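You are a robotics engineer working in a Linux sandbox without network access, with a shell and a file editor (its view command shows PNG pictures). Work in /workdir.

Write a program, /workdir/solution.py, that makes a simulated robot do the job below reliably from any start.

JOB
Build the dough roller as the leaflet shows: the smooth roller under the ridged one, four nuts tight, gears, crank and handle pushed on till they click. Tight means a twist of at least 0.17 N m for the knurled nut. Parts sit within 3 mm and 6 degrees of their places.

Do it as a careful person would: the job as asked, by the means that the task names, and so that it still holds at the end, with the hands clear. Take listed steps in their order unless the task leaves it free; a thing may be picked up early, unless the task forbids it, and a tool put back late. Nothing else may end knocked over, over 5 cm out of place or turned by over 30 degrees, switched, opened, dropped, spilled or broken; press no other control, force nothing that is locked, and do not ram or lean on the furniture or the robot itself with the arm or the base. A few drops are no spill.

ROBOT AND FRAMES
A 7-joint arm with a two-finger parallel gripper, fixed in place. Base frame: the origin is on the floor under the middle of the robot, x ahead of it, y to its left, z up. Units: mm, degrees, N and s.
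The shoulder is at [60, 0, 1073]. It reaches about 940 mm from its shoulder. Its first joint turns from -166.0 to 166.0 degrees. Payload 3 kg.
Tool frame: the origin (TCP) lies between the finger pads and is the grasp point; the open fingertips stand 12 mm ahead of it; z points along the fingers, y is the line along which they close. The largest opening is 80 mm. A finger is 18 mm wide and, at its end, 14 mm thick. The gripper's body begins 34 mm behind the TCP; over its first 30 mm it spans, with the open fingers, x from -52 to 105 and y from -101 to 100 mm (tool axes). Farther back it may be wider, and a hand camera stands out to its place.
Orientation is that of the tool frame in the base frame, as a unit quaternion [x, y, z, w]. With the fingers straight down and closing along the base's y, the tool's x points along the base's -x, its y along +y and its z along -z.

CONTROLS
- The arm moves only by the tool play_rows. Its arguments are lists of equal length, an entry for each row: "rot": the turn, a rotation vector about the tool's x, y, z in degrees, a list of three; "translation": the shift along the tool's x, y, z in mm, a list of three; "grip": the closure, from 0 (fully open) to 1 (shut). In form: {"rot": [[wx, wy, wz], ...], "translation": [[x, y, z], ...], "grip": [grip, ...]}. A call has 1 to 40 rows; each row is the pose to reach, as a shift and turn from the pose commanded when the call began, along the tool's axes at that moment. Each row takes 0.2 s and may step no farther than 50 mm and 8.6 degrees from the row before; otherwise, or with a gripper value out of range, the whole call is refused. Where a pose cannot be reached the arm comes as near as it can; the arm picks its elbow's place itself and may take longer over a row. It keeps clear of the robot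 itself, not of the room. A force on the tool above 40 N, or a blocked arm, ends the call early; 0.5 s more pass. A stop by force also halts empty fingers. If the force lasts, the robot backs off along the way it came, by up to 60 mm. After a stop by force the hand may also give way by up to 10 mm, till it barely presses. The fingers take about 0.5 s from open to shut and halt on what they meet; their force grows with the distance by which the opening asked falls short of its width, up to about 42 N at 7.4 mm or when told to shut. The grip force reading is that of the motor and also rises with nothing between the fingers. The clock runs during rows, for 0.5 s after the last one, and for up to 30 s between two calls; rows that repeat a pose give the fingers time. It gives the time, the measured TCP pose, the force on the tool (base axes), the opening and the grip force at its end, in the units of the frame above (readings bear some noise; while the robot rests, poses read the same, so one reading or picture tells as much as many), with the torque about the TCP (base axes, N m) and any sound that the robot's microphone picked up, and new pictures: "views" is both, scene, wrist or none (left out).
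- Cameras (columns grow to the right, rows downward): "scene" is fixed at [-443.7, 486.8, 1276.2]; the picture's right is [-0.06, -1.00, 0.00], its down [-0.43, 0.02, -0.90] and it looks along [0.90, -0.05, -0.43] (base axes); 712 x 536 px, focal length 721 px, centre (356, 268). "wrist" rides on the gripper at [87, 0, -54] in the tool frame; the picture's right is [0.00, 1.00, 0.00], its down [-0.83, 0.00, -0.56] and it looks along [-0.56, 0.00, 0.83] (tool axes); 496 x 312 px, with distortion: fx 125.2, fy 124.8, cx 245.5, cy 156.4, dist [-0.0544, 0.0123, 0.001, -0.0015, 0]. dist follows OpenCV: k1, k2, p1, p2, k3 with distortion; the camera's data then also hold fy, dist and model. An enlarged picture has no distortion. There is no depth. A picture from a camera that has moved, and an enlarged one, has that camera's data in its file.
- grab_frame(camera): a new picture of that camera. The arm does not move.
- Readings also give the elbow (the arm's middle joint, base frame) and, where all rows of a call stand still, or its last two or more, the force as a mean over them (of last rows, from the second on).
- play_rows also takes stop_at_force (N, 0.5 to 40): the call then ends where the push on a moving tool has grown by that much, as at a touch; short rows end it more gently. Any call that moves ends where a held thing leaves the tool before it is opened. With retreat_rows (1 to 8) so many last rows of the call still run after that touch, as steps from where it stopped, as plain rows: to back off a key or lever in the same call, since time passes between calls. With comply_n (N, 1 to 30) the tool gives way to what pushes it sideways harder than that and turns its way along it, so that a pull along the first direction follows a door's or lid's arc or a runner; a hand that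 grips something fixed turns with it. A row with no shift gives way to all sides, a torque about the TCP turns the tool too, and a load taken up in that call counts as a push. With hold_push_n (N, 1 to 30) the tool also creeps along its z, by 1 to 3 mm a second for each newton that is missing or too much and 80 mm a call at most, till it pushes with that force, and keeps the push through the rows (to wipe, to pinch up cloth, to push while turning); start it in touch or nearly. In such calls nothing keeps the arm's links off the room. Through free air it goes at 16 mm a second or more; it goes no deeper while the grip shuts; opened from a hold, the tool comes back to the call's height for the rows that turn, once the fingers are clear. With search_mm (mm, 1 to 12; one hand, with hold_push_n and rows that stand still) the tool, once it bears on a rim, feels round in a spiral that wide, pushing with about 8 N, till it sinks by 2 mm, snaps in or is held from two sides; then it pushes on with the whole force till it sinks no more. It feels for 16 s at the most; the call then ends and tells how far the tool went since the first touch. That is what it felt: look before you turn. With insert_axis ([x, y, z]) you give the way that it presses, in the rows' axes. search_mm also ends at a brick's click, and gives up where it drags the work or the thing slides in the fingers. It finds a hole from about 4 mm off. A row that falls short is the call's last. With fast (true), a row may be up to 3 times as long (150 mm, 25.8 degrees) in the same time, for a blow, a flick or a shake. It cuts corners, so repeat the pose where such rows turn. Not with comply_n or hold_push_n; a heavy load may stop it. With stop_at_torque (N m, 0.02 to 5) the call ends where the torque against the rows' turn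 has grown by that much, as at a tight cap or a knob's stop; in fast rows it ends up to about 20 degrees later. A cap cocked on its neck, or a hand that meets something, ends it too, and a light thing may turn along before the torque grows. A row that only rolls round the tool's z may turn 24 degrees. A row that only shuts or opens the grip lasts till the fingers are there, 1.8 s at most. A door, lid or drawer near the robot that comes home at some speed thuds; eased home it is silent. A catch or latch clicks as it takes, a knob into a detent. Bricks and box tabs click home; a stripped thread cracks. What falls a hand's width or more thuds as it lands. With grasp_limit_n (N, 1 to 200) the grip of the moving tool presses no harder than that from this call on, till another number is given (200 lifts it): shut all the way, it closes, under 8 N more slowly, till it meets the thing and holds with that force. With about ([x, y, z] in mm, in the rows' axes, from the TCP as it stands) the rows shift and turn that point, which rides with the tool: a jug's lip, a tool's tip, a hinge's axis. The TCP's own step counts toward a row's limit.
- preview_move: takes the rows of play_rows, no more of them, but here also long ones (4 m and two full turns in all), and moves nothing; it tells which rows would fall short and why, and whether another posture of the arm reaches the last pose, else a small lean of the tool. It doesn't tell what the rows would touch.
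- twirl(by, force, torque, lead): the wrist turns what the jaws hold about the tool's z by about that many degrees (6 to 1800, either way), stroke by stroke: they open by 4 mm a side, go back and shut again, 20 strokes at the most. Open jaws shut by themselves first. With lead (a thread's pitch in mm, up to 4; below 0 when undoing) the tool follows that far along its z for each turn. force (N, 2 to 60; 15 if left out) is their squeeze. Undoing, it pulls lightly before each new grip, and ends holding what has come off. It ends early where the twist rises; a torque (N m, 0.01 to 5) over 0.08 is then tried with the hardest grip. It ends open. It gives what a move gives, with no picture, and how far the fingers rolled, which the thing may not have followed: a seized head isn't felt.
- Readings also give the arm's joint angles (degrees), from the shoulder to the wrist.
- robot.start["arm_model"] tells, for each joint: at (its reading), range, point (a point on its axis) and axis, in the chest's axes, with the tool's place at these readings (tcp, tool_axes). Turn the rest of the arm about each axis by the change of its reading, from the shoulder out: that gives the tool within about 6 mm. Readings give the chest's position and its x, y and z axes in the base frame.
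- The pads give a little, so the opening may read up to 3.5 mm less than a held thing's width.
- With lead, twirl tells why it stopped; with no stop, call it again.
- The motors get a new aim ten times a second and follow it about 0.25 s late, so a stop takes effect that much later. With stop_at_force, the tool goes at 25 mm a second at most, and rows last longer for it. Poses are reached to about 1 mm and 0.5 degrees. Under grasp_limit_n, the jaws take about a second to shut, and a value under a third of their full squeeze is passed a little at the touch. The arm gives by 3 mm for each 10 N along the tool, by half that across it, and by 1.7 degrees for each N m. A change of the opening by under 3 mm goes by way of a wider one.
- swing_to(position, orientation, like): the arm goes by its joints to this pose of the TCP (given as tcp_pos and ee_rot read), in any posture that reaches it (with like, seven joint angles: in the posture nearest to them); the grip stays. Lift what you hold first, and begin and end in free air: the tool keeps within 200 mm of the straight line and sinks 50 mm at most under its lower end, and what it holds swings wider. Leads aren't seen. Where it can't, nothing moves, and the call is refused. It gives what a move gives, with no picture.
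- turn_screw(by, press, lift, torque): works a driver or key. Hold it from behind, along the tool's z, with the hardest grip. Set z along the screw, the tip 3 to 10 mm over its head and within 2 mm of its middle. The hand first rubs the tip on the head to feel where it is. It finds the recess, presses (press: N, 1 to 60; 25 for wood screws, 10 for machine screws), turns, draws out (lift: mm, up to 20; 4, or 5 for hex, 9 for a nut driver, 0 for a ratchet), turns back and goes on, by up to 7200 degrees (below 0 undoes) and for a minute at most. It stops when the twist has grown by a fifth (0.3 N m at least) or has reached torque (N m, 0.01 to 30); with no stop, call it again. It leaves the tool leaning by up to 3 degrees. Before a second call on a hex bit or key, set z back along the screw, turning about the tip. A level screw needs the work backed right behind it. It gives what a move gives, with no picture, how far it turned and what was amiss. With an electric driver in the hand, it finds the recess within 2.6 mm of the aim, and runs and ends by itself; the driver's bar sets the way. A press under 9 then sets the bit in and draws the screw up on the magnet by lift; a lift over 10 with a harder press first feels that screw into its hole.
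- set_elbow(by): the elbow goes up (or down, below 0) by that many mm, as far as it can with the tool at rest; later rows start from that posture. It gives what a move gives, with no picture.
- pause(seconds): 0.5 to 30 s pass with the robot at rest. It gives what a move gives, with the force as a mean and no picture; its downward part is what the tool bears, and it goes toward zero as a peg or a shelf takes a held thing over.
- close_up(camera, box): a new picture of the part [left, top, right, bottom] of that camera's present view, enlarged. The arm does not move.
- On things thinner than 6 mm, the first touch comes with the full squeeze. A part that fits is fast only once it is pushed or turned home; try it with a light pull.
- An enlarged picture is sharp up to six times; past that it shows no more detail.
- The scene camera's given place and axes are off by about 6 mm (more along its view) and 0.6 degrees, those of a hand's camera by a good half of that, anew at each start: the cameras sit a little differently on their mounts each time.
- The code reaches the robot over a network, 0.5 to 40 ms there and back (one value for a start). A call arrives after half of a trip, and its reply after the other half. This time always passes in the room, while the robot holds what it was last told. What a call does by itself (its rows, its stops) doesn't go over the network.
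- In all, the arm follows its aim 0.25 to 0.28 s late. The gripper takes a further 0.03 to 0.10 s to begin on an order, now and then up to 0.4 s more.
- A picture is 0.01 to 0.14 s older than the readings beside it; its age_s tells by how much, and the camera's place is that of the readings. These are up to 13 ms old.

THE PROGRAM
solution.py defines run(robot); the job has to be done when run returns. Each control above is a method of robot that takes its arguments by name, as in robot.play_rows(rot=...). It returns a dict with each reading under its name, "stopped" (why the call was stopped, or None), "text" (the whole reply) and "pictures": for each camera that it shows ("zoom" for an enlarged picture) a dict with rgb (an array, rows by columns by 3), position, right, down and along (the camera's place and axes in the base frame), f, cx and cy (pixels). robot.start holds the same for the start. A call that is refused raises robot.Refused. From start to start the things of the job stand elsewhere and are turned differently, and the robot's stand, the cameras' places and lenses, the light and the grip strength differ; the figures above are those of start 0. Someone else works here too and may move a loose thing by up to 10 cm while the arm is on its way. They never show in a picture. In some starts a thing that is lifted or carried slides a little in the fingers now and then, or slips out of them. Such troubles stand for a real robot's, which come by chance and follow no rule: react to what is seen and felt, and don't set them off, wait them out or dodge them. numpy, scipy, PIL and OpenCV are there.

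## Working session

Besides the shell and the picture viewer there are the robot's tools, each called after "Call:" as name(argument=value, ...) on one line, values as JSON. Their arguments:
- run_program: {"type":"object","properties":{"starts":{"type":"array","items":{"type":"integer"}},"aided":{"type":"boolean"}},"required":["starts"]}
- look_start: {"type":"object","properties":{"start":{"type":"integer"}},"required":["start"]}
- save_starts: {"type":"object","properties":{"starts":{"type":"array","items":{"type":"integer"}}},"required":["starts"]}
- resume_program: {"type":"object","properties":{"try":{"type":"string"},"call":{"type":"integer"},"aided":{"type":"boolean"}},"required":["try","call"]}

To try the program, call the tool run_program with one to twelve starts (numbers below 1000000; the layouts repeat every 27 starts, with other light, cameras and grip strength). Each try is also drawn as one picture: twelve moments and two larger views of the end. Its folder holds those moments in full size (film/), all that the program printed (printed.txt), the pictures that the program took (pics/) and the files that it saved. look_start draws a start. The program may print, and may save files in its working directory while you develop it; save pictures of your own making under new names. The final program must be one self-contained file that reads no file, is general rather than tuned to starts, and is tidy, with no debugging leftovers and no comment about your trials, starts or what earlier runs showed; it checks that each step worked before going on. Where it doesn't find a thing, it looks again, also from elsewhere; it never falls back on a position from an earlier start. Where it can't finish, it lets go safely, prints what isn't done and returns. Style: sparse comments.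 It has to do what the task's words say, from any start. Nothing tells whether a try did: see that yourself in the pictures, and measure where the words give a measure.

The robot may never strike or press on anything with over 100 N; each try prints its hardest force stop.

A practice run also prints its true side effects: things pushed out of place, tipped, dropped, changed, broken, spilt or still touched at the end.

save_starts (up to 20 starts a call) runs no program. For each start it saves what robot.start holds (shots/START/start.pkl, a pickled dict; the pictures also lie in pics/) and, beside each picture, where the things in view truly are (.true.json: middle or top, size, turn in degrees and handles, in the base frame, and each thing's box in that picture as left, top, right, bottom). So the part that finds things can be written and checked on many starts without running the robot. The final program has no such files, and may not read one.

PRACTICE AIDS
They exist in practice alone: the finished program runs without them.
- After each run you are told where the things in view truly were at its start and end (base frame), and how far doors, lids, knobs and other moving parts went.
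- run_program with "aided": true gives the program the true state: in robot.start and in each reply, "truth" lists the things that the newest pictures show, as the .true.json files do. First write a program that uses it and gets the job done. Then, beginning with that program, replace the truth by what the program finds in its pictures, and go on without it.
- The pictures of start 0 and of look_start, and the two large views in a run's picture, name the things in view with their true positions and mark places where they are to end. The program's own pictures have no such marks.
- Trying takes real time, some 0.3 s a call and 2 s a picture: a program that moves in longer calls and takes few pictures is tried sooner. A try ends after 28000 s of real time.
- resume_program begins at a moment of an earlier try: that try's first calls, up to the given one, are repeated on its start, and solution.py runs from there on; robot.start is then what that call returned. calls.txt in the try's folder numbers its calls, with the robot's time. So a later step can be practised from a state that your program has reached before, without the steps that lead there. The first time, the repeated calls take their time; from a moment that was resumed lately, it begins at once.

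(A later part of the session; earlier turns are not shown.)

```bash
cd /workdir/dev; awk -F'[][ ]' '$2>=860 && $2<=915' ../runs/018_start17/log.txt | grep -v "^\[.*go " | sed 's/  */ /g' | cut -c1-210 | head -40; grep -h "nut at\|nut searched" ../runs/018_start{4,12,15,18}/log.txt | sed 's/  */ /g' | cut -c1-150
```

```text
[860 1892 4431] stroked [-44.58 -25.64 -7.32] [-1.48 -1.88 4.35] 
[871 1913 4459] found knurled nut 1.35 0.91 [-138.78 110.56 4.2 ] [-0.02 -0.07 1. ]
[871 1913 4463] found knurled nut 1.37 0.94 [-138.56 110.69 3.77] [-0.05 -0. -1. ]
[871 1913 4463] examined knurled nut (0.91 0.94) [ 7.65 10.08 -3.37] [-0.02 -0.07 1. ]
[871 1913 4470] plan knurled nut False 24.00 [-5. 0. 11.] c1.8 tilt4 lean(-0.1 -0.0) spin15 z16 op39 sh0 | c0.1 tilt0 lean(+0.0 +0.0) spin15 z18 op39 sh0 |
[873 1930 4481] look knurled nut 0.80 0.91 moved [-0.32 -0.27 2.83] [ 2.29 -3.24 -0.06]
[873 1930 4481] plan knurled nut True 24.00 [0. 0. 8.] c1.3 tilt0 lean(-0.0 +0.0) spin15 z15 op39 sh0 | c1.6 tilt0 lean(+0.0 +0.0) spin90 z156 op30 sh0 |
[875 1935 4485] at grasp [0.07 0.28 0.06] [-0.08 0.29 0.09] None
[876 1937 4488] gripped 22.70 24.00 [ 0.1 -0.06 -0.15]
[878 1939 4492] hold knurled nut 0.99 [-1.01 0.05 0.53 0.06 1.32 -0. ] [0.57 0.15 0.42 0.79 0.73 1. ]
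[878 1939 4492] fit c1.2 tilt0 lean(-0.0 -0.0) spin15 z157 op29 sh0 |
[881 1944 4501] hold knurled nut 0.98 [-1.07 -0.24 -0.03 0.06 1.22 -0. ] [0.58 0.15 0.43 0.79 0.73 1. ]
[882 1944 4502] base now 0.74 270 [-1.32 0.4 -0.12 -0.19] [0.32 0.16 0.27 0.15]
[884 1948 4506] before [ 1.09 -0.11 16.72] 0.23 None
[885 1951 4513] nut at [0.42 0.08 2.52] [ 1.84 -2.54 0.6 ] [0. 0. 8.52] 
[886 1953 4517] fit c1.3 tilt0 lean(-0.0 -0.0) spin15 z157 op29 sh0 |
[888 1954 4520] hold knurled nut 0.98 [-1.31 0.08 -0.16 0.01 1.19 -0. ] [0.56 0.15 0.42 0.79 0.72 1. ]
[889 1954 4520] base now 0.76 269 [-0.99 0.4 0.11 -0.17] [0.34 0.15 0.27 0.15]
[891 1958 4524] before [-0.59 -0.46 16.47] 0.32 None
[892 1961 4529] nut at [0.66 0.22 1.07] [-0.04 0.1 -0.39] [0. 0. 8.33] 
[897 1970 4544] relocate 0.86 2910 [ 0.61 -1.18 0.07] -0.05
[897 1970 4544] fit c1.4 tilt0 lean(+0.0 -0.0) spin90 z156 op29 sh0 |
[900 1976 4551] hold knurled nut 0.98 [-0.62 -0.66 0.42 0.13 1.01 -0. ] [0.57 0.13 0.41 0.75 0.69 1. ]
[901 1976 4552] base now 0.83 379 [-0.68 0.17 0.37 0.02] [0.12 0.13 0.22 0.1 ]
[903 1979 4556] before [ 0.38 -0.18 16.31] 0.41 None
[904 1981 4560] nut at [ 0.58 0.31 11.81] [-0.14 0. 0.5 ] [0. 0. 8.74] stopped in row 7: the force on the tool changed by as much as was asked; the commanded pose now lies on the row's line, as far along as the
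[905 1986 4575] nut searched [-0.93 1.2 -1.39] [-0.06 -0.22 2.84] the tool went since the first touch: [-0.4, 1.9, -13.4] | stopped in row 3: it sank and bears again, or is held from two sides; the commanded po
[909 1996 4590] hold knurled nut 0.99 [-0.94 -0.69 0.14 0.06 1.28 -0. ] [0.57 0.13 0.41 0.75 0.69 1. ]
[910 1999 4595] set down knurled nut [-0.81 0.65 0.29] [ 0.71 -0.28 -0.3 ] c0.9 tilt0 lean(-0.0 +0.0) spin90 z16 op29 sh0 |
[912 2002 4598] plan knurled nut True 24.00 [0. 0. 8.] c1.3 tilt0 lean(+0.0 +0.0) spin90 z15 op39 sh0 | c1.6 tilt0 lean(+0.0 +0.0) spin90 z156 op30 sh0 |
[914 2004 4600] look knurled nut 0.84 0.91 moved [-0.32 0.28 0. ] [-0.03 0.01 -0. ]
[914 2004 4600] plan knurled nut True 24.00 [0. 0. 8.] c1.3 tilt0 lean(-0.0 -0.0) spin90 z15 op39 sh0 | c1.6 tilt0 lean(+0.0 +0.0) spin90 z156 op30 sh0 |
[287 516 1051] nut at [ 0.33 -0.17 12.31] [ 0.21 0.35 -0.6 ] [0. 0. 7.79] stopped in row 6: the force on the tool changed by as much as was asked; the
[288 532 1120] nut searched [-0.93 0.68 5.3 ] [-0.17 0.46 3.47] the tool went since the first touch: [-0.1, -0.1, -0.1] | stopped in row 3: it sank an
[518 943 2581] nut at [0.01 0.56 4.75] [-0.28 0.85 1.5 ] [0. 0. 9.01] stopped in row 11: the force on the tool changed by as much as was asked; the co
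[604 1198 3227] nut at [-0.09 -0.9 12.16] [ 0.28 -0.71 -0.8 ] [0. 0. 8.64] stopped in row 6: the force on the tool changed by as much as was asked; th
[605 1201 3239] nut searched [-0.36 0.79 4.76] [0.38 0.38 3.15] the tool went since the first touch: [0.8, 1.5, -7.1] | stopped in row 3: it sank and 
[752 1592 4007] nut at [ 0.18 -0.03 12.88] [-0.71 -0.42 -0. ] [0. 0. 8.02] stopped in row 6: the force on the tool changed by as much as was asked; th
[753 1597 4025] nut searched [0.19 1.1 5.88] [1.16 1.84 3.38] the tool went since the first touch: [0.0, 0.0, 0.0] | stopped in row 3: it sank and bea
[303 522 1011] nut at [-0.54 0.67 5.13] [0.64 0.64 0.8 ] [0. 0. 8.23] stopped in row 10: the force on the tool changed by as much as was asked; the co
[411 787 1890] nut at [-0.42 0.76 9.71] [ 0.49 1.2 -0.2 ] [0. 0. 9.11] stopped in row 8: the force on the tool changed by as much as was asked; the co
[412 792 1905] nut searched [-0.63 1.4 5.01] [-1.08 0.81 3.66] the tool went since the first touch: [0.0, 0.0, 0.0] | stopped in row 3: it sank and be
[666 1220 3256] nut at [-0.57 -0.45 5.67] [-0. 0.28 0.1 ] [0. 0. 8.42] stopped in row 11: the force on the tool changed by as much as was asked; the c
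[744 1505 3793] nut at [-0.19 -0.35 12.57] [-0.36 1.34 0.2 ] [0. 0. 8.76] stopped in row 6: the force on the tool changed by as much as was asked; the
[745 1508 3801] nut searched [0.23 0.92 5.47] [ 0.27 -0.52 3.04] the tool went since the first touch: [1.2, 0.5, -7.3] | stopped in row 3: it sank and
[326 589 1118] nut at [-0.14 -0.3 5.23] [-0. 0.14 -0.2 ] [0. 0. 8.78] stopped in row 11: the force on the tool changed by as much as was asked; the co
[402 833 1911] nut at [0.25 0.02 5.4 ] [ 0. -0.57 0.5 ] [0. 0. 8.3] stopped in row 11: the force on the tool changed by as much as was asked; the comm
[483 1077 2572] nut at [-0. -0.23 11.69] [ 0.71 -0.42 -1.1 ] [0. 0. 8.42] stopped in row 6: the force on the tool changed by as much as was asked; the
[484 1080 2582] nut searched [-0.01 -0.8 4.99] [ 0.05 -1.67 2.58] the tool went since the first touch: [-0.5, -0.5, -6.6] | stopped in row 3: it sank 
[590 1353 3347] nut at [ 0.01 -0.27 5.7 ] [-0.5 0.21 -0.6 ] [0. 0. 9.] stopped in row 11: the force on the tool changed by as much as was asked; the c
[427 858 1524] nut at [-0.32 0.56 5.52] [0.14 1.13 0.4 ] [0. 0. 8.21] stopped in row 11: the force on the tool changed by as much as was asked; the co
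[593 1192 2618] nut at [-0.03 0.27 5.78] [ 0.63 2.62 -0.5 ] [0. 0. 7.94] stopped in row 11: the force on the tool changed by as much as was asked; the
[649 1416 3164] nut at [0.12 1.22 5.58] [0.42 0.71 0.5 ] [0. 0. 9.09] stopped in row 13: the force on the tool changed by as much as was asked; the co
[735 1712 3747] nut at [-0.36 0.29 5.72] [-0.85 0.28 -0.5 ] [0. 0. 8.51] stopped in row 11: the force on the tool changed by as much as was asked; the
```

```bash
cd /workdir/runs; for d in 01[4568]_start*; do n=$(grep -h "nut at\|nut searched" $d/log.txt | sed -E 's/.*nut (at|searched) \[ *[-0-9.]+ +[-0-9.]+ +([-0-9.]+) *\].*/\1:\2/; s/searched/s/; s/at://' | tr '\n' ' ' | cut -c1-130); echo "$d $n"; done
```

```text
014_start0 
014_start1 
014_start3 
014_start5 
014_start6 
014_start7 
014_start8 
015_start0 [291 513 1011]   nut at 3 [-1.5  -0.19  7.94] [-1.35  2.9  -1.8 ] [-1.23  0.35  7.33] stopped in row 7: the force on the tool chan
015_start1 [281 483 877]   nut at 2 [-0.05  0.8   5.39] [ 0.78  0.78 -0.2 ] [-1.17 -0.59  9.18] stopped in row 8: the force on the tool chang
015_start14 [606 1085 1785]   nut at 0 [ 0.05 -0.39 12.71] [-0.56  0.   -0.3 ] [-1.16  0.86  7.2 ] stopped in row 4: the force on the tool cha
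015_start7 [681 1358 3195]   nut at 0 [ 0.74  1.01 12.01] [-0.5  -0.07 -0.1 ] [-0.91  0.53  8.54] stopped in row 5: the force on the tool cha
015_start8 [277 482 869]   nut at 1 [-1.07  0.34  5.1 ] [-1.4  0.5 -0.4] [-2.25 -0.62  8.7 ] stopped in row 8: the force on the tool changed 
015_start9 [352 616 1096]   nut at 0 [ 0.27 -0.13 12.48] [ 0.07 -0.35 -0.4 ] [-2.18 -0.71  8.55] stopped in row 4: the force on the tool chan
016_start10 5.15 12.08 s:5.68 4.87 5.48 
016_start11 5.24 5.08 1.65 
016_start12 
016_start13 12.35 s:5.45 4.94 5.11 5.56 
016_start15 5.53 5.52 5.35 4.62 
016_start16 8.83 s:5.13 5.05 4.89 5.47 
016_start4 5.6 4.83 12.4 s:5.2 
016_start7 
018_start10 11.07 s:4.77 5.1 5.32 5.68 
018_start11 4.69 5.49 4.88 1.95 12.67 s:-0.33 11.19 s:-1.31 1.47 1.13 1.5 1.51 1.99 0.45 1.62 0.94 1.34 1.76 11.82 s:-0.58 12.43 s:-0.47 12.24
018_start12 5.13 9.71 s:5.01 5.67 12.57 s:5.47 
018_start15 5.23 5.4 11.69 s:4.99 5.7 
018_start17 5.29 4.69 12.44 s:5.25 2.52 1.07 11.81 s:-1.39 2.2 12.21 s:-0.79 1.9 11.9 s:-1.1 0.95 10.3 s:-1.7 10.57 s:-1.72 1.12 1.43 1.45 1.3
018_start18 5.52 5.78 5.58 5.72 
018_start4 12.31 s:5.3 4.75 12.16 s:4.76 12.88 s:5.88 
018_start7 5.22 5.73 4.85 12.94 s:5.73 
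```

```bash
cd /workdir/dev; W=150 ./L 018_start17 | grep -i "nut" | grep -v "hold\|twirl\|nut seen" | awk -F'[][ ]' '$2<872' | cut -c1-150 | grep -v "STEP\|nut at\|searched" | head -48
```

```text
[39 52 219] found knurled nut 1.59 0.96 [-78.78 110.96 7.06] [-0. -0. 1.]
[39 52 219] found knurled nut 1.55 0.92 [170.34 -99.72 7.03] [-0. 0. 1.]
[39 52 219] found knurled nut 1.51 0.98 [447.61 -167. -5.02] [-0. -0. 1.]
[39 52 219] found knurled nut 1.48 0.87 [180.86 78.68 7.05] [-0. -0. 1.]
[102 261 588] found knurled nut 1.35 0.92 [-79.54 112.1 4.36] [-0.02 -0.01 1.]
[102 261 592] found knurled nut 1.37 0.92 [-79.49 112.01 3.99] [0.02 -0.05 -1.]
[102 261 592] examined knurled nut (0.92 0.92) [-0.76 1.14 -2.71] [-0.02 -0.01 1.]
[112 285 615] found knurled nut 1.49 0.86 [435.49 -164.23 3.87] [-0.03 0.01 1.]
[112 285 621] found knurled nut 1.49 0.86 [435.2 -164.37 4.06] [0.05 0.09 0.99]
[112 285 621] examined knurled nut (0.86 0.86) [-12.12 2.77 8.89] [-0.03 0.01 1.]
[130 334 693] hemmed knurled nut [-79.54 112.1 4.36] False
[150 388 745] hemmed knurled nut [-79.54 112.1 4.36] False
[185 450 834] hemmed knurled nut [-79.54 112.1 4.36] False
[208 501 913] hemmed knurled nut [-79.54 112.1 4.36] False
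[230 545 984] hemmed knurled nut [-79.54 112.1 4.36] False
[249 574 1024] hemmed knurled nut [-79.54 112.1 4.36] False
[269 610 1071] hemmed knurled nut [-79.54 112.1 4.36] False
[289 646 1116] hemmed knurled nut [-79.54 112.1 4.36] False
[308 672 1158] hemmed knurled nut [-79.54 112.1 4.36] False
[329 706 1205] hemmed knurled nut [-79.54 112.1 4.36] False
[350 743 1307] hemmed knurled nut [-79.54 112.1 4.36] False
[370 773 1394] hemmed knurled nut [-79.54 112.1 4.36] False
[370 773 1394] plan knurled nut True 24.00 [0. 0. 8.] c1.2 tilt0 lean(+0.0 +0.0) spin180 z15 op39 sh0 | c1.6 tilt0 lean(+0.0 +0.0) spin180 z156 op30 s
[373 779 1402] look knurled nut 0.83 0.81 moved [-0.12 1.17 -0.01] [0. -0.01 -0.]
[373 779 1402] plan knurled nut True 24.00 [0. 0. 8.] c1.3 tilt0 lean(+0.0 +0.0) spin180 z15 op39 sh0 | c1.6 tilt0 lean(+0.0 +0.0) spin180 z156 op30 s
[669 1255 3074] placed knurled nut 0.97 76 0.74 [-0.01 -0.59 -0.05] [-0.73 0.23 -0.] [-75.01 -27.59 147.95]
[669 1255 3076] hemmed knurled nut [-79.54 112.1 4.36] False
[669 1255 3076] plan knurled nut True 24.00 [0. 0. 8.] c1.2 tilt0 lean(-0.0 -0.0) spin75 z15 op39 sh0 | c1.6 tilt0 lean(+0.0 +0.0) spin60 z156 op30 sh
[672 1262 3083] look knurled nut 0.82 0.81 moved [-0.39 -0.25 -0.04] [-0.01 -0. -0.]
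[672 1262 3083] plan knurled nut True 24.00 [0. 0. 8.] c1.3 tilt0 lean(-0.0 -0.0) spin75 z15 op39 sh0 | c1.6 tilt0 lean(+0.0 +0.0) spin60 z156 op30 sh
[751 1508 3692] placed knurled nut 0.92 63 0.81 [0.11 -0.1 -0.78] [-1.44 -0.23 0.] [-74.89 26.9 147.22]
[751 1508 3693] hemmed knurled nut [-79.54 112.1 4.36] False
[751 1508 3702] plan knurled nut False 24.00 [0. 0. 11.] c1.2 tilt2 lean(-0.0 +0.0) spin75 z15 op39 sh0 | c0.1 tilt0 lean(+0.0 +0.0) spin90 z18 op39 s
[754 1525 3712] look knurled nut 0.88 0.91 moved [0.2 -0.12 2.76] [-3.04 -0.81 0.11]
[754 1525 3712] plan knurled nut True 24.00 [0. 0. 8.] c1.5 tilt2 lean(-0.0 -0.0) spin105 z15 op39 sh0 | c1.6 tilt0 lean(+0.0 +0.0) spin90 z156 op30 s
[814 1755 4250] placed knurled nut 0.93 76 0.81 [-0.05 -0.31 -0.57] [-0.97 0.5 -0.] [74.95 -27.31 147.43]
[824 1770 4270] found knurled nut 1.37 0.91 [-79.49 112.25 4.05] [-0.06 0.01 1.]
[824 1770 4275] found knurled nut 1.38 0.94 [-79.22 112.28 3.42] [0.02 -0.02 -1.]
[824 1770 4275] examined knurled nut (0.91 0.94) [0.04 0.15 -0.31] [-0.06 0.01 1.]
[824 1770 4275] stroke knurled nut [-80.18 112.04 10.78] [-50. 0. 0.] [0. 0. 0.] 90
[840 1816 4328] found knurled nut 1.16 0.74 [-85.9 112.51 6.94] [-0. 0. 1.]
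[840 1816 4332] found knurled nut 1.43 0.97 [-85.43 112.89 4.33] [0.02 -0.06 1.]
[840 1816 4332] examined knurled nut (0.74 0.97) [24.06 0.64 0.28] [0.02 -0.06 1.]
[840 1816 4333] stroke knurled nut [-86.32 111.68 11.14] [-50. 0. 0.] [0. 0. 0.] 90
[855 1865 4395] found knurled nut 1.47 0.93 [-120.45 115.48 7.58] [-0.73 0.68 -0.01]
[855 1865 4395] examined knurled nut (0.93) [-5.02 2.58 3.25] [-0.73 0.68 -0.01]
[855 1865 4395] stroke knurled nut [-120.35 115.48 18.9] [-43.3 -25. 0.] [0. 0. 0.] 90
[871 1913 4459] found knurled nut 1.35 0.91 [-138.78 110.56 4.2] [-0.02 -0.07 1.]
```

```bash
cd /workdir/dev; W=130 ./L 016_start11 | grep -i "plan knurled\|nut at\|look knurled" | cut -c1-120 | head -14; W=120 ./L 018_start11 | grep "look knurled\|hold knurled" | head -14; cat vv.py; ls ../runs/018_start11/v*.pkl | sed 's/.*v//; s/.pkl//' | awk '$1>300 && $1<900' | tr '\n' ' '
```

```text
[41 85 414] look knurled nut 0.79 0.88 moved [0.62 0.88 0.02] [-0.01 0.01 -0.]
[300 568 1177] plan knurled nut True 24.00 [0. 0. 8.] c1.3 tilt0 lean(+0.0 +0.0) spin180 z15 op39 sh0 | c1.6 tilt0 lean(
[303 574 1181] look knurled nut 0.83 0.91 moved [-0.13 -1.55 0.03] [-0. -0.02 -0.]
[303 574 1181] plan knurled nut True 24.00 [0. 0. 8.] c1.3 tilt0 lean(+0.0 -0.0) spin180 z15 op39 sh0 | c1.6 tilt0 lean(
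[315 594 1210] nut at [-0.65 -0.16 5.24] [-0.57 0.71 1.] [0. 0. 9.3] TOUCH
[326 758 1600] plan knurled nut True 24.00 [0. 0. 8.] c1.3 tilt0 lean(-0.0 +0.0) spin75 z15 op39 sh0 | c1.6 tilt0 lean(+
[329 765 1605] look knurled nut 0.81 0.81 moved [0.62 0.91 0.04] [-0.01 0. -0.01]
[329 765 1605] plan knurled nut True 24.00 [0. 0. 8.] c1.3 tilt0 lean(-0.0 -0.0) spin75 z15 op39 sh0 | c1.6 tilt0 lean(+
[341 786 1635] nut at [-0.43 0.37 5.08] [0.35 -0.64 0.] [0. 0. 7.77] TOUCH
[352 942 1953] plan knurled nut True 24.00 [0. 0. 8.] c1.5 tilt10 lean(-0.2 +0.0) spin15 z19 op39 sh0 | c1.6 tilt0 lean(
[355 949 1960] look knurled nut 0.89 0.88 moved [16.07 5.56 -15.63] [-0.24 -9.79 0.1]
[367 976 2001] plan knurled nut True 24.00 [0. 0. 8.] c1.3 tilt0 lean(+0.0 +0.0) spin30 z3 op39 sh0 | c1.6 tilt0 lean(+0
[369 979 2004] look knurled nut 0.82 0.88 moved [0.47 0.54 0.03] [-0.01 0.01 -0.]
[369 979 2004] plan knurled nut True 24.00 [0. 0. 8.] c1.3 tilt0 lean(-0.0 -0.0) spin30 z3 op39 sh0 | c1.6 tilt0 lean(+0
[40 84 401] look knurled nut 0.81 0.88 moved [-0.43 0.61 0.01] [-0.01 0. 0.]
[45 92 413] hold knurled nut 0.99 [-1.45 -0.31 0.95 0.11 2.01 0.] [0.75 0.17 0.6 0.82 0.86 1.]
[48 98 423] hold knurled nut 0.99 [-1.65 -0.49 -0.01 0.11 1.68 -0.] [0.73 0.17 0.58 0.81 0.84 1.]
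[317 608 1266] look knurled nut 0.77 0.81 moved [-1.8 0.62 -0.] [0.01 0.01 -0.01]
[322 617 1293] hold knurled nut 0.99 [-0.83 -0.27 0.48 0. 1.62 -0.01] [0.72 0.15 0.53 0.82 0.84 1.]
[325 624 1309] hold knurled nut 0.98 [-0.35 0.01 0.25 0.03 1.03 -0.] [0.72 0.15 0.54 0.81 0.84 1.]
[383 854 1963] look knurled nut 0.87 0.81 moved [0.69 0.61 0.03] [-0.02 -0. -0.]
[388 862 1973] hold knurled nut 0.98 [-0.66 -0.8 -0.02 0.03 1.48 0.02] [0.68 0.14 0.51 0.78 0.81 1.]
[391 869 1983] hold knurled nut 0.99 [-2.2 -0.68 0.32 0.03 1.68 -0.] [0.78 0.14 0.56 0.79 0.81 1.]
[637 1292 3348] look knurled nut 0.85 0.91 moved [0.64 1.12 0.02] [-0.02 0.01 -0.01]
[642 1300 3358] hold knurled nut 0.98 [-1.34 -0.38 0.73 0.11 1.42 0.] [0.76 0.15 0.55 0.81 0.84 1.]
[645 1305 3364] hold knurled nut 1.00 [-1.9 -0.65 0.33 0.11 1.43 -0.] [0.76 0.14 0.55 0.81 0.81 1.]
[856 1684 4511] look knurled nut 0.81 0.88 moved [-0.97 -0.32 0.] [-0. -0. -0.]
[861 1692 4521] hold knurled nut 0.99 [-1.27 -0.15 0.41 0. 1.56 0.] [0.72 0.15 0.54 0.86 0.86 1.]
import sys
from lib import *
SH={'BASE':BASE,'EASEL':EASEL,**{k.name:k.shape for k in KINDS},**{k.name+'/c':k.cradle for k in KINDS}}
def vload(run,n):
    d=pickle.load(open(f'/workdir/runs/{run}/v{n:04d}.pkl','rb')); d['view']=unplain(d['view'])
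    d['view'].blockers+=[(SH[a],P,g) for a,P,g in d['blockers']]
    return d['view'],d['T']
if __name__=='__main__':
    ims=[];labs=[];run=None;raw=False
    for a in sys.argv[3:]:
        if 'start' in a: run=a; continue
        raw=a.endswith('r'); n=int(a.rstrip('r'))
        ims.append(cv2.resize(np.ascontiguousarray(vload(run,n)[0].rgb),None,fx=2,fy=2,interpolation=cv2.INTER_CUBIC) if raw else cv2.imread(f'/workdir/runs/{run}/v{n:04d}.jpg')[...,::-1]); labs.append(run[-2:]+':'+a)
    sheet(ims,int(sys.argv[1]),float(sys.argv[2]),labels=labs)
0303 0306 0307 0313 0314 0317 0322 0325 0326 0331 0334 0337 0379 0380 0383 0388 0391 0392 0397 0400 0403 0633 0634 0637 0642 0645 0646 0651 0654 0657 0852 0853 0856 0861 0864 0865 0871 0872 0882 0885 0886 0895 
```

```bash
cd /workdir/dev; python vv.py 3 0.5 018_start11 383r 388r 642r 856r 861r 905r; cat d_view.txt 2>/dev/null; W=130 ./L 016_start11 | grep -A14 "nut at \[.* 1.65" | cut -c1-130
```

```text
[381 1000 2031] nut at [0.15 0.02 1.65] [0.13 -0.04 -0.27] [0. 0. 7.48] 
[382 1068 2154] twirl [0.09 -0.55 8.55] [-0.01 0.24 -0.06] 34.90 103.80 fingers rolled: 1130.0 | strokes: 7
[383 1068 2156] nut seen 0.93 [75.48 -27.29 147.89] [0.39 0.27 -8.66]
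[385 1139 2293] twirl [0.16 -0.06 8.85] [-0.16 0.01 0.12] 34.90 104.40 fingers rolled: 1080.0 | strokes: 7
[386 1139 2295] nut seen 0.93 [75.46 -27.16 147.85] [0.3 -0.11 -9.]
[388 1210 2431] twirl [-0.55 0.09 10.95] [0.05 0.28 0.14] 34.90 104.40 fingers rolled: 1080.0 | strokes: 7
[389 1210 2432] nut seen 0.91 [75.23 -27.38 148.07] [0.78 -0.46 -10.88]
[391 1281 2539] twirl [-0.12 0.09 9.25] [0.09 -0.19 0.26] 34.90 104.30 fingers rolled: 1080.0 | strokes: 7
[392 1281 2541] nut seen 0.92 [75.35 -27.01 147.84] [0.48 -0.09 -9.41]
[394 1352 2641] twirl [-1.25 -0.62 9.75] [0.01 0.12 -0.06] 34.90 104.40 fingers rolled: 1080.0 | strokes: 7
[395 1352 2643] nut seen 0.91 [75.43 -27.04 148.12] [1.68 0.58 -9.63]
[397 1422 2736] twirl [0.09 -0.69 12.45] [0.08 -0.06 0.05] 34.60 105.00 fingers rolled: 1080.0 | strokes: 7
[398 1422 2737] nut seen 0.91 [75.28 -27.12 147.98] [0.19 0.57 -12.47]
[400 1425 2740] TROUBLE a nut did not get tight
[401 1429 2742] go [75. -27. 193.] height 193.00 off (0.72 0.35) [23. 10. 13. 126. -3. 44. 2.] None
```

View /workdir/pics/a.jpg

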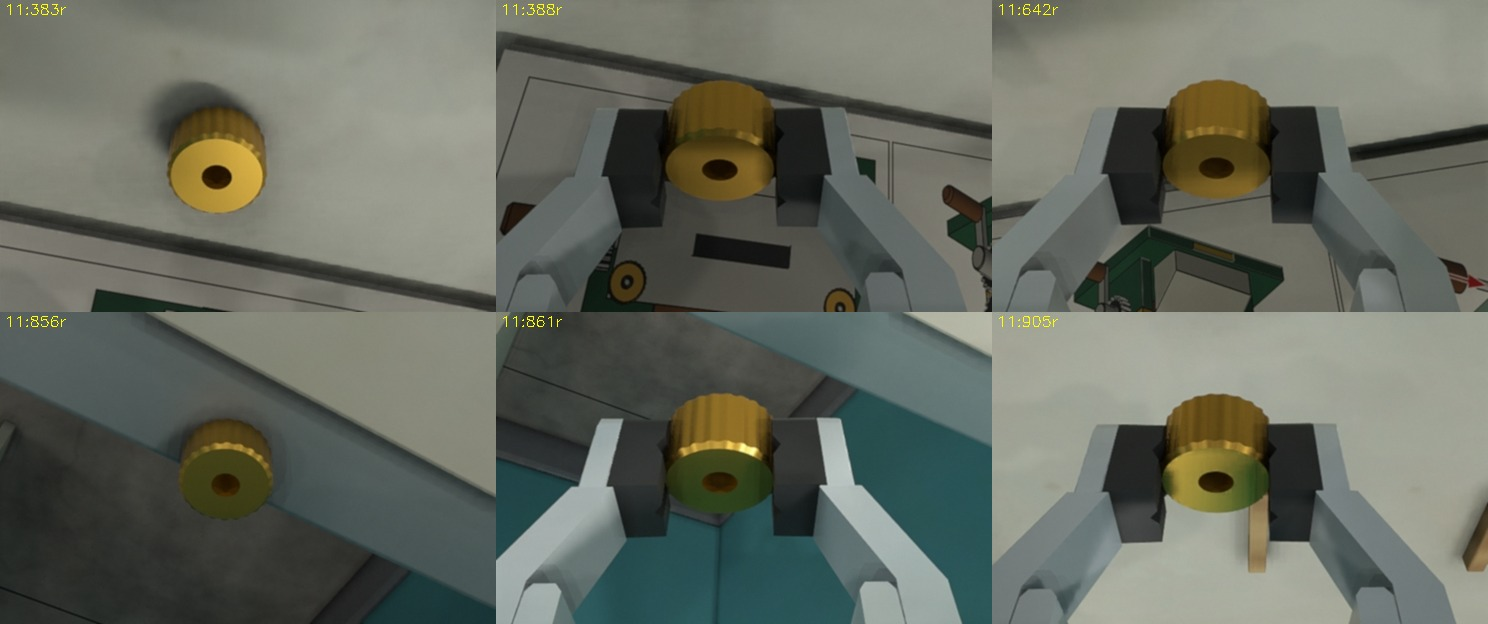

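```bash
cd /workdir/dev; W=175 ./L 018_start7 | awk -F'[][ ]' '$2>=868' | grep -v "\] go \|elbow\|twin\|base now" | head -100
```

```text
[868 1864 4795] placed gear 0.66 97 0.81 [-0.84 -0.5 -0.36] [0. 0.12 -0.28] [94.16 -0.5 70.64]
[868 1864 4795] STEP gear
[868 1864 4806] plan gear True 40.50 [10. 0. 6.] c0.2 tilt15 lean(-0.3 +0.0) spin177 z26 op56 sh0 | c0.2 tilt15 lean(-0.3 +0.0) spin180 z119 op46 sh0 |
[871 1878 4817] look gear 0.68 0.91 moved [0.06 0.26 -0.07] [-0. -0. 2.93]
[871 1878 4819] plan gear True 40.50 [10. 0. 6.] c0.1 tilt15 lean(-0.3 -0.0) spin-180 z26 op56 sh0 | c0.2 tilt15 lean(-0.3 +0.0) spin180 z119 op46 sh0 |
[873 1886 4823] at grasp [0.23 0.22 -0.31] [0.11 -0.16 0.31] None
[874 1887 4827] gripped 39.20 40.50 [0.57 -0.67 1.08]
[876 1889 4833] hold gear 0.75 [0.68 0.16 0.33 -0.04 -0.1 -0.02] [1.16 0.21 0.6 0.99 2.22 0.98]
[876 1889 4833] fit c0.3 tilt15 lean(-0.3 -0.0) spin-180 z119 op45 sh0 |
[879 1894 4841] hold gear 0.79 [0.27 0.12 -0.11 -0.03 0.11 0.] [1.07 0.19 0.57 0.98 2.2 0.97]
[882 1898 4848] before [15.76 -0.24 0.45] 0.21 None
[883 1900 4851] at [-3.11 -0.02 0.47] 0.44 [0.26 -0.32 -0.19] 
[884 1902 4858] push 8 [-4.6 -0.09 0.37] [4.48 -1.36 -0.3] 39.20 
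[885 1903 4863] push 12 [-4.6 -0.37 0.47] [0.78 -0.07 0.2] 39.20 TOUCH
[886 1905 4869] push 16 [-4.67 -0.58 0.57] [6.04 0.63 -0.78] 39.20 
[887 1907 4874] fit c0.4 tilt15 lean(-0.3 -0.0) spin-180 z119 op45 sh0 |
[889 1908 4878] hold gear 0.77 [-0.03 0.11 0.18 -0.02 -0.11 0.01] [1.05 0.18 0.55 0.99 2.36 0.99]
[892 1912 4884] before [17.06 -0.2 -0.55] 0.40 None
[893 1914 4889] at [-3.79 0.03 0.78] 0.28 [0.37 -0.14 -0.41] 
[894 1915 4896] push 8 [-4.71 -0.18 0.28] [4.99 -0.26 -1.7] 39.20 
[895 1917 4902] push 12 [-4.64 -0.25 0.28] [0.57 -0.99 0.2] 39.20 TOUCH
[896 1918 4909] push 16 [-4.78 -0.53 0.48] [8.7 0.86 -1.62] 39.20 
[902 1930 4931] relocate 0.84 3033 [-0.02 -0.9 -0.22] -0.21
[902 1930 4931] fit c0.6 tilt15 lean(-0.3 +0.0) spin-180 z119 op45 sh0 |
[905 1936 4942] hold gear 0.80 [-0.2 -0.05 -0.19 0.01 -0.31 0.01] [1.05 0.18 0.56 0.98 2.09 0.98]
[908 1940 4948] before [16.11 0.36 -1.17] 0.09 None
[909 1942 4951] at [10.88 0.22 -1.37] 0.57 [-0.21 0.5 -0.] TOUCH
[910 1943 4955] at [3.17 -0.12 0.24] 0.77 [3.63 -0.14 1.37] 
[911 1944 4960] push 8 [3.1 -0.05 0.34] [1.2 0.21 0.2] 38.80 TOUCH
[912 1946 4968] push 12 [0.84 0.38 0.05] [2.12 -0.14 0.4] 38.80 TOUCH
[913 1948 4974] push 16 [0.77 0.02 0.05] [0.49 -0.35 -0.5] 38.80 TOUCH
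[917 1955 4988] hold gear 0.68 [1.68 0.03 -1.4 -0.01 1.41 -0.01] [1.07 0.2 0.57 0.99 2.3 0.99]
[918 1959 4993] set down gear [-0.18 -1.4 9.32] [-0.21 -0.63 1.1] c0.2 tilt15 lean(-0.3 +0.0) spin-180 z26 op45 sh0 |
[919 1961 4997] TROUBLE something lies where the gear was to be set down
[919 1961 4997] fit c0.7 tilt16 lean(-0.3 +0.0) spin-180 z118 op45 sh0 |
[922 1966 5006] hold gear 0.71 [0.37 0.05 -0.55 -0.01 0.39 -0.01] [1.26 0.17 0.76 0.99 2.41 0.98]
[925 1970 5011] before [15.82 1. -0.73] 0.32 None
[926 1972 5015] at [4.01 -0.61 0.69] 0.44 [-0. 0.42 -0.3] TOUCH
[927 1973 5018] at [3.24 -0.12 1.69] 0.79 [6.33 -0.24 0.2] 
[928 1974 5022] push 8 [3.16 -0.04 1.79] [1.06 -0.21 0.2] 38.80 TOUCH
[929 1976 5026] push 12 [3.31 -0.05 1.29] [2.2 0.21 2.2] 38.80 TOUCH
[930 1978 5032] push 16 [3.38 -0.12 0.79] [1.27 -0.57 1.] 38.80 TOUCH
[931 1980 5035] fit c0.7 tilt16 lean(-0.3 +0.0) spin-180 z118 op45 sh0 |
[933 1981 5039] hold gear 0.74 [0.31 -0.25 -0.61 0.04 0.89 -0.01] [1.14 0.15 0.67 0.99 2.19 0.98]
[936 1985 5044] before [16.85 0.5 -0.85] 0.26 None
[937 1987 5047] at [4.4 -0.05 0.56] 0.23 [0.49 -0.35 0.1] TOUCH
[938 1988 5051] at [3.91 -0.54 0.96] 0.43 [6.09 -1.17 1.53] 
[939 1989 5056] push 8 [3.77 -0.83 1.27] [0.64 0.21 -0.1] 38.80 TOUCH
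[940 1991 5063] push 12 [3.77 -0.54 1.07] [0.21 0.21 0.4] 38.80 TOUCH
[941 1993 5071] push 16 [3.77 -0.83 1.97] [1.63 1.2 -0.2] 38.80 TOUCH
[947 2004 5091] relocate 0.85 3034 [0.05 -0.97 -0.21] -0.22
[947 2004 5092] fit c0.9 tilt17 lean(-0.3 +0.0) spin180 z117 op45 sh0 |
[950 2011 5104] hold gear 0.75 [-0.21 0.37 1.86 -0.06 -1. 0.] [1.24 0.19 0.79 0.99 2.33 0.98]
[953 2014 5109] before [17.32 -0.02 0.04] 0.46 None
[954 2016 5113] at [6.43 -0.43 -0.24] 0.15 [1.2 0.35 -0.4] TOUCH
[955 2017 5117] remedy 1 [6.35 -0.65 -0.24] [1.27 0.42 -0.6]
[956 2034 5185] at [5.79 -0.93 -1.84] 1.50 [7.86 0.12 1.03] the tool went since the first touch: [-0.3, 0.1, -1.3]
[957 2035 5189] remedy 2 [5.86 -1.28 -1.94] [1.56 0.14 0.3]
[958 2039 5202] at [6.07 -0.79 -0.74] 1.53 [6.26 1.55 1.16] 
[959 2040 5205] remedy 3 [5.93 -0.93 -1.04] [1.49 0.64 -0.]
[960 2058 5252] at [5.71 -1.71 -2.34] 2.77 [7.94 0.24 1.05] the tool went since the first touch: [-0.4, -0.4, -1.7]
[961 2059 5255] remedy 4 [5.72 -1.57 -1.94] [2.48 0.78 0.1]
[965 2068 5265] hold gear 0.74 [0.11 -0.39 -0.04 0.09 0.13 0.01] [1.13 0.17 0.67 0.99 2.37 0.98]
[966 2071 5269] set down gear [-1.64 1.44 -0.2] [1.2 0.49 -0.2] c0.0 tilt0 lean(-0.0 +0.0) spin63 z31 op54 sh0 |
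[968 2075 5272] TROUBLE the gear did not go into its place
[968 2075 5280] plan gear True 40.50 [7. 0. 0.] c0.1 tilt9 lean(-0.1 +0.2) spin60 z25 op56 sh0 | c0.7 tilt23 lean(-0.4 +0.0) spin180 z113 op46 sh0 |
[970 2084 5288] look gear 0.39 0.64 moved [3.77 8.21 -0.76] [14.46 -7.52 -0.52]
[970 2084 5288] TROUBLE the gear is not where it was
[973 2088 5293] found gear 1.43 0.88 [196.23 -62.54 5.98] [1. -0. -0.]
[982 2100 5315] found gear 1.44 0.87 [196.62 -62.22 2.84] [1. -0.03 -0.01]
[982 2100 5328] found gear 1.10 0.61 [196.69 -62.54 5.94] [1. 0. -0.]
[982 2100 5328] examined gear (0.87 0.61) [0.4 0.32 -3.15] [1. -0.03 -0.01]
[982 2100 5387] plan gear False 40.50 [12. 0. 3.] c1.8 tilt2 lean(+0.0 -0.0) spin107 z15 op56 sh0 | c0.1 tilt0 lean(-0.0 -0.0) spin-30 z18 op56 sh0 |
[985 2136 5410] look gear 0.72 0.10 moved [-0.15 -0.15 3.1] [1.52 0.45 -0.01]
[985 2136 5410] TROUBLE the gear is not where it was
[988 2140 5415] found gear 1.44 0.90 [196.37 -62.41 5.99] [1. -0. 0.]
[997 2152 5440] found gear 1.01 0.53 [196.21 -62.58 5.96] [-1. -0. 0.]
[997 2152 5440] examined gear (0.53) [-0.16 -0.18 -0.03] [-1. -0. 0.]
[997 2152 5448] plan gear True 40.50 [12. 0. 0.] c2.3 tilt45 lean(-0.6 +0.4) spin-30 z18 op56 sh0 | c1.4 tilt45 lean(-0.7 +0.0) spin180 z113 op46 sh0 |
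[999 2175 5463] look gear 0.63 0.91 moved [0.8 0.19 0.02] [0. 0. 0.]
[999 2175 5466] plan gear True 40.50 [12. 0. 0.] c2.2 tilt45 lean(-0.6 +0.4) spin-30 z18 op56 sh0 | c1.4 tilt45 lean(-0.7 +0.0) spin180 z113 op46 sh0 |
[1002 2184 5472] at grasp [0.1 0.07 0.45] [-0.2 -0.04 0.02] None
[1003 2186 5474] gripped 39.20 40.50 [0.06 -0.13 -0.24]
[1005 2188 5477] hold gear 0.79 [-0.28 -0.25 0.18 0.07 0.42 0.07] [0.8 0.22 0.72 0.97 2.17 0.98]
[1005 2188 5478] fit c1.5 tilt45 lean(-0.7 +0.0) spin180 z113 op45 sh0 |
[1009 2200 5495] hold gear 0.81 [1.59 0.33 0.68 -0.08 -0.3 -0.08] [0.64 0.2 0.63 0.97 2.04 0.97]
[1012 2203 5501] before [16.61 0.17 -0.73] 0.31 None
[1013 2205 5505] at [-3.82 -0.17 -0.1] 0.23 [-0.05 0.2 -0.11] 
[1014 2206 5511] push 8 [-4.18 -0.1 -0.2] [7.43 0.76 -3.73] 39.20 TOUCH
[1015 2207 5516] push 12 [-4.18 -0.1 -0.1] [1.48 -0.07 -1.4] 39.20 TOUCH
[1016 2209 5521] push 16 [-4.32 -0.24 -0.1] [7.88 0.49 -2.24] 39.20 
[1017 2211 5527] fit c1.1 tilt46 lean(-0.7 -0.1) spin177 z115 op45 sh0 |
[1019 2213 5530] hold gear 0.81 [0.03 0.2 0.07 -0.02 0.14 0.] [0.69 0.2 0.6 0.97 2.03 0.98]
[1022 2216 5536] before [16.25 -0.36 -0.09] 0.64 None
[1023 2218 5538] at [-2.56 -0.21 -0.27] 0.06 [-0.1 -0.04 -0.4] 
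[1024 2220 5543] push 8 [-5.39 -0.35 -0.26] [4.41 0.21 -0.69] 38.60 
[1025 2221 5547] push 12 [-5.53 -0.2 -0.06] [8.17 -1.03 -0.85] 38.60 
[1026 2222 5553] push 16 [-6.24 -0.2 0.54] [10.99 0.43 -1.71] 39.00 
[1031 2233 5579] relocate 0.85 3034 [-0.66 -0.92 -0.35] -0.20
[1031 2233 5579] fit c1.3 tilt46 lean(-0.7 -0.1) spin177 z115 op45 sh0 |
```

```bash
cd /workdir/dev; W=175 ./L 018_start7 | grep -i "ridged" | head -20; for s in 4 10 11 12 15 17 18; do echo $s $(W=175 ./L 018_start$s | grep "twin ridged\|twin smooth\|twin crank h" | awk '{printf "%s:%s ", substr($5,1,2), $7}' | cut -c1-150); done; grep -h "twin ridged" ../runs/01[456]_start*/log.txt | awk '{printf "%s ", $7}'
```

```text
[37 48 81] found ridged roller 1.50 0.91 [225.57 -160.86 21.96] [0. -0.04 1.]
[37 48 81] twin ridged roller 14.93 1.00
[198 360 814] STEP ridged roller
[198 360 814] plan ridged roller True 39.00 [0. 0. 0.] c0.1 tilt0 lean(+0.0 +0.0) spin-180 z22 op54 sh0 | c0.1 tilt0 lean(+0.0 +0.0) spin-180 z113 op45 sh0 |
[201 364 817] look ridged roller 0.87 0.91 moved [-2.18 1.11 -2.3] [-0. 0.06 -0.1]
[201 364 817] twin ridged roller -1.73 1.00
[201 364 818] plan ridged roller True 39.00 [0. 0. 0.] c0.0 tilt0 lean(-0.0 -0.0) spin-180 z20 op54 sh0 | c0.4 tilt0 lean(+0.0 +0.0) spin-0 z113 op45 sh0 |
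[206 372 828] hold ridged roller 0.92 [2.07 0.14 -2.72 0. 0.44 0.05] [0.15 0.12 0.25 1. 0.31 0.13]
[209 382 838] hold ridged roller 0.90 [0.56 -0.34 -0.66 -0.04 -0.38 -0.06] [0.16 0.15 0.29 1. 0.37 0.15]
[217 389 853] placed ridged roller 0.91 190 0.91 [0.21 0.15 0.66] [-0. 0.93 -0.05] [0.21 0.15 113.66]
4 ri:12.66 sm:11.84 cr:-0.25 sm:7.77 ri:8.30 cr:3.64
10 ri:15.70 sm:15.12 cr:0.21 sm:4.79 ri:7.68 cr:-0.78 cr:7.35 cr:4.12 cr:-5.70 cr:-7.16 cr:0.00 cr:-7.20 cr:-7.20 cr:-6.18 cr:-3.18 cr:-4.80 cr:-3.77 cr:
11 ri:12.80 sm:12.88 cr:0.04 sm:19.30 sm:28.11 sm:28.62 sm:3.88 ri:6.38
12 ri:14.05 sm:14.04 cr:0.07 sm:5.81 ri:8.63 cr:0.00 cr:-0.79 cr:-0.74 cr:6.73 cr:3.39 cr:5.30 cr:-6.40 cr:0.53 cr:1.71
15 ri:12.53 sm:13.29 cr:-0.41 sm:5.63 ri:6.08 cr:3.57
17 ri:13.27 sm:13.20 cr:0.03 sm:26.49 sm:25.89 cr:-1.44 cr:0.06 sm:8.01 ri:7.89
18 ri:13.17 sm:15.90 cr:0.14 ri:26.39 ri:27.02 sm:5.18 ri:2.98 cr:0.77 cr:3.17 cr:-5.30 cr:1.89
11.83 4.36 14.05 4.40 9.57 14.68 3.95 12.47 4.79 14.19 2.28 4.15 12.62 2.51 11.21 6.79 9.70 7.11 5.21 4.36 14.45 6.65 15.51 7.98 13.52 4.23 12.58 6.54 11.55 9.11 11.91 4.40 14.54 9.24 2.07 12.00 6.00 13.47 4.87 12.09 8.02 14.43 
```

```bash
cd /workdir/dev; W=175 ./L 018_start10 | awk -F'[][ ]' '$2>=905 && $2<1010' | grep -v "\] go \|elbow\|base now" | head -64; grep -n "passed\|40 N" ../runs/018_start1[07]/texts.txt | cut -c1-160 | head
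```

```text
[905 2015 5322] remedy 1 [28.98 -1.34 1.17] [2.69 -0.71 -1.5]
[906 2032 5380] at [28.77 -2.82 0.17] 0.98 [7.94 0.06 -0.12] the tool went since the first touch: [-1.2, -0.9, -1.2]
[907 2034 5384] remedy 2 [28.7 -4.59 1.07] [3.47 -0.49 -0.5]
[908 2038 5400] at [28.41 -5.3 1.88] 2.35 [5.15 0.35 -0.04] 
[914 2049 5421] relocate 0.92 2975 [-0.2 -1.28 -0.08] -0.13
[917 2055 5431] crank now 0.95 174 [-0.46 0.24 -0.38 1.7 0.04 -0.] [99.97 -1.31 70.51] 64.09
[917 2055 5431] fit c1.5 tilt34 lean(+0.0 +0.6) spin180 z34 op23 sh0 |
[919 2059 5439] hold crank handle 0.84 [0.06 0.08 -0.11 -0.02 0.12 -0.04] [0.82 0.2 0.61 0.99 0.93 0.53]
[920 2059 5440] crank now 1.00 48 [0.41 -0.21 0.03 -1.18 0. 0.] [100.37 -1.43 70.33] 62.91
[922 2062 5444] before [30.13 -0.45 -1.01] 0.13 None
[923 2063 5448] at [29.85 -0.6 -0.91] 0.32 [0.57 -0.14 -0.9] TOUCH
[924 2064 5452] remedy 1 [29.63 -0.67 -0.41] [2.33 0.21 0.6]
[925 2081 5514] at [29.28 -0.74 1.49] 0.95 [7.93 0.08 -0.23] the tool went since the first touch: [0.3, 0.5, 1.7]
[926 2082 5518] remedy 2 [29.28 -2.01 1.59] [1.98 0.14 -0.1]
[927 2087 5536] at [29.07 -1.79 2.59] 2.09 [5.63 0.34 -0.41] 
[928 2088 5541] remedy 3 [28.71 -3.42 3.] [1.84 0.57 -0.1]
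[929 2105 5625] at [28.29 -3.56 4.8] 3.32 [7.9 -0.2 -0.37] the tool went since the first touch: [-0.3, 0.3, 1.7]
[932 2109 5639] crank now 0.93 158 [-0.75 0.29 -0.59 -0.93 0.04 -0.02] [99.63 -0.78 70.39] 67.98
[934 2119 5652] TROUBLE the crank handle slipped out
[937 2121 5656] found crank handle 1.53 0.91 [252.84 -31.93 9.18] [0. 0.25 0.97]
[937 2121 5656] twin crank handle 7.35 0.97
[946 2133 5680] found crank handle 1.47 0.85 [253. -32.88 6.76] [-0.05 -0.12 0.99]
[946 2133 5680] twin crank handle 4.12 0.99
[946 2133 5690] found crank handle 1.58 0.92 [252.95 -32.21 6.73] [0.02 -0.59 0.81]
[946 2133 5690] twin crank handle -5.70 0.81
[946 2133 5690] examined crank handle (0.85 0.92) [0.11 -0.28 -2.45] [-0.02 0.59 0.81]
[946 2133 5691] stroke crank handle [252.33 -25.53 15.85] [-50. 0. 0.] [0. 0. 0.] 0
[948 2164 5714] on it [0.34 0.36 3.28] [-0.99 0.28 1.4] TOUCH
[949 2170 5731] stroked [-47.17 -0.41 -15.83] [2.44 -2.7 7.29] 
[960 2187 5756] found crank handle 1.59 0.94 [232.19 -33.93 7.07] [0.04 -0.09 0.99]
[960 2187 5756] twin crank handle -7.16 0.99
[960 2187 5763] found crank handle 1.36 0.75 [231.73 -33.37 9.33] [0. -0.38 -0.93]
[960 2187 5763] twin crank handle 0.00 -0.93
[960 2187 5763] examined crank handle (0.94 0.75) [9.24 -1.72 0.34] [-0.04 0.09 0.99]
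[960 2187 5763] stroke crank handle [231.91 -24.81 16.68] [-43.3 -25. 0.] [0. 0. 0.] -90
[963 2211 5779] on it [0.75 0.12 2.05] [-0.57 0.28 -0.] TOUCH
[964 2217 5794] stroked [-43.77 -23.25 -1.34] [-2.1 2.04 5.52] 
[975 2233 5819] found crank handle 1.61 0.95 [210.71 -49.69 6.87] [0.03 -0.07 1.]
[975 2233 5819] twin crank handle -7.20 1.00
[975 2233 5826] found crank handle 1.61 0.96 [210.71 -49.71 6.85] [0.01 -0.95 -0.31]
[975 2233 5826] twin crank handle -7.20 -0.31
[975 2233 5826] examined crank handle (0.95 0.96) [4.51 -0.76 -0.2] [-0.03 0.07 1.]
[975 2233 5826] stroke crank handle [210.41 -43.81 16.17] [0. 50. 0.] [0. 0. 0.] 90
[978 2258 5844] on it [0.63 0.86 2.97] [-0. 0. 0.1] TOUCH
[979 2260 5850] stroked [-0.23 13.16 2.76] [0.85 0.85 0.7] FORCE40
[990 2277 5869] found crank handle 1.62 0.95 [210.39 -49.85 6.63] [0.03 0.03 1.]
[990 2277 5869] twin crank handle -6.18 1.00
[990 2277 5873] found crank handle 1.63 0.96 [210.35 -50.01 6.05] [0.01 0.82 -0.58]
[990 2277 5874] twin crank handle -3.18 -0.58
[990 2277 5874] examined crank handle (0.95 0.96) [-0.32 -30.16 -0.24] [-0.03 -0.03 1.]
[990 2277 5874] stroke crank handle [210.11 -41.59 15.99] [0. 50. 0.] [0. 0. 0.] 90
[993 2299 5884] on it [1.29 0.12 2.85] [-0.14 0.42 0.3] TOUCH
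[994 2305 5891] stroked [0.9 44.15 -16.] [-0.21 0.36 2.4] FORCE40
[1005 2322 5909] found crank handle 1.46 0.82 [210.5 -49.95 9.1] [0. -0.29 0.96]
[1005 2322 5909] twin crank handle -4.80 0.96
[1005 2322 5915] found crank handle 1.47 0.82 [210.5 -49.96 9.06] [0. -0.27 -0.96]
[1005 2322 5915] twin crank handle -3.77 -0.96
[1005 2322 5915] examined crank handle (0.82 0.82) [0.11 -30.1 2.47] [-0. 0.29 0.96]
[1005 2322 5915] plan crank handle False 19.00 [0. 0. 6.] c1.5 tilt0 lean(-0.0 +0.0) spin91 z15 op34 sh0 | c0.8 tilt0 lean(+0.0 +0.0) spin-0 z21 op34 sh0 |
[1007 2339 5924] look crank handle 0.90 0.91 moved [0.78 -3.35 0.34] [-0.01 0. 0.1]
[1007 2339 5924] twin crank handle -0.57 1.00
[1007 2339 5924] plan crank handle False 19.00 [0. 0. 6.] c1.0 tilt0 lean(-0.0 +0.0) spin91 z15 op34 sh0 | c0.8 tilt0 lean(+0.0 +0.0) spin-0 z21 op34 sh0 |
../runs/018_start10/texts.txt:11094:stops so far: 1, the hardest at 40 N
../runs/018_start10/texts.txt:11095:stopped in row 8: the force on the tool passed its limit at 40 N (the readings are from after the stop); the commanded pose 
../runs/018_start10/texts.txt:11110:stops so far: 1, the hardest at 40 N
../runs/018_start10/texts.txt:11125:stops so far: 1, the hardest at 40 N
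../runs/018_start10/texts.txt:11140:stops so far: 1, the hardest at 40 N
../runs/018_start10/texts.txt:11159:stops so far: 1, the hardest at 40 N
../runs/018_start10/texts.txt:11178:stops so far: 1, the hardest at 40 N
../runs/018_start10/texts.txt:11197:stops so far: 1, the hardest at 40 N
../runs/018_start10/texts.txt:11212:stops so far: 1, the hardest at 40 N
../runs/018_start10/texts.txt:11226:stops so far: 1, the hardest at 40 N
```

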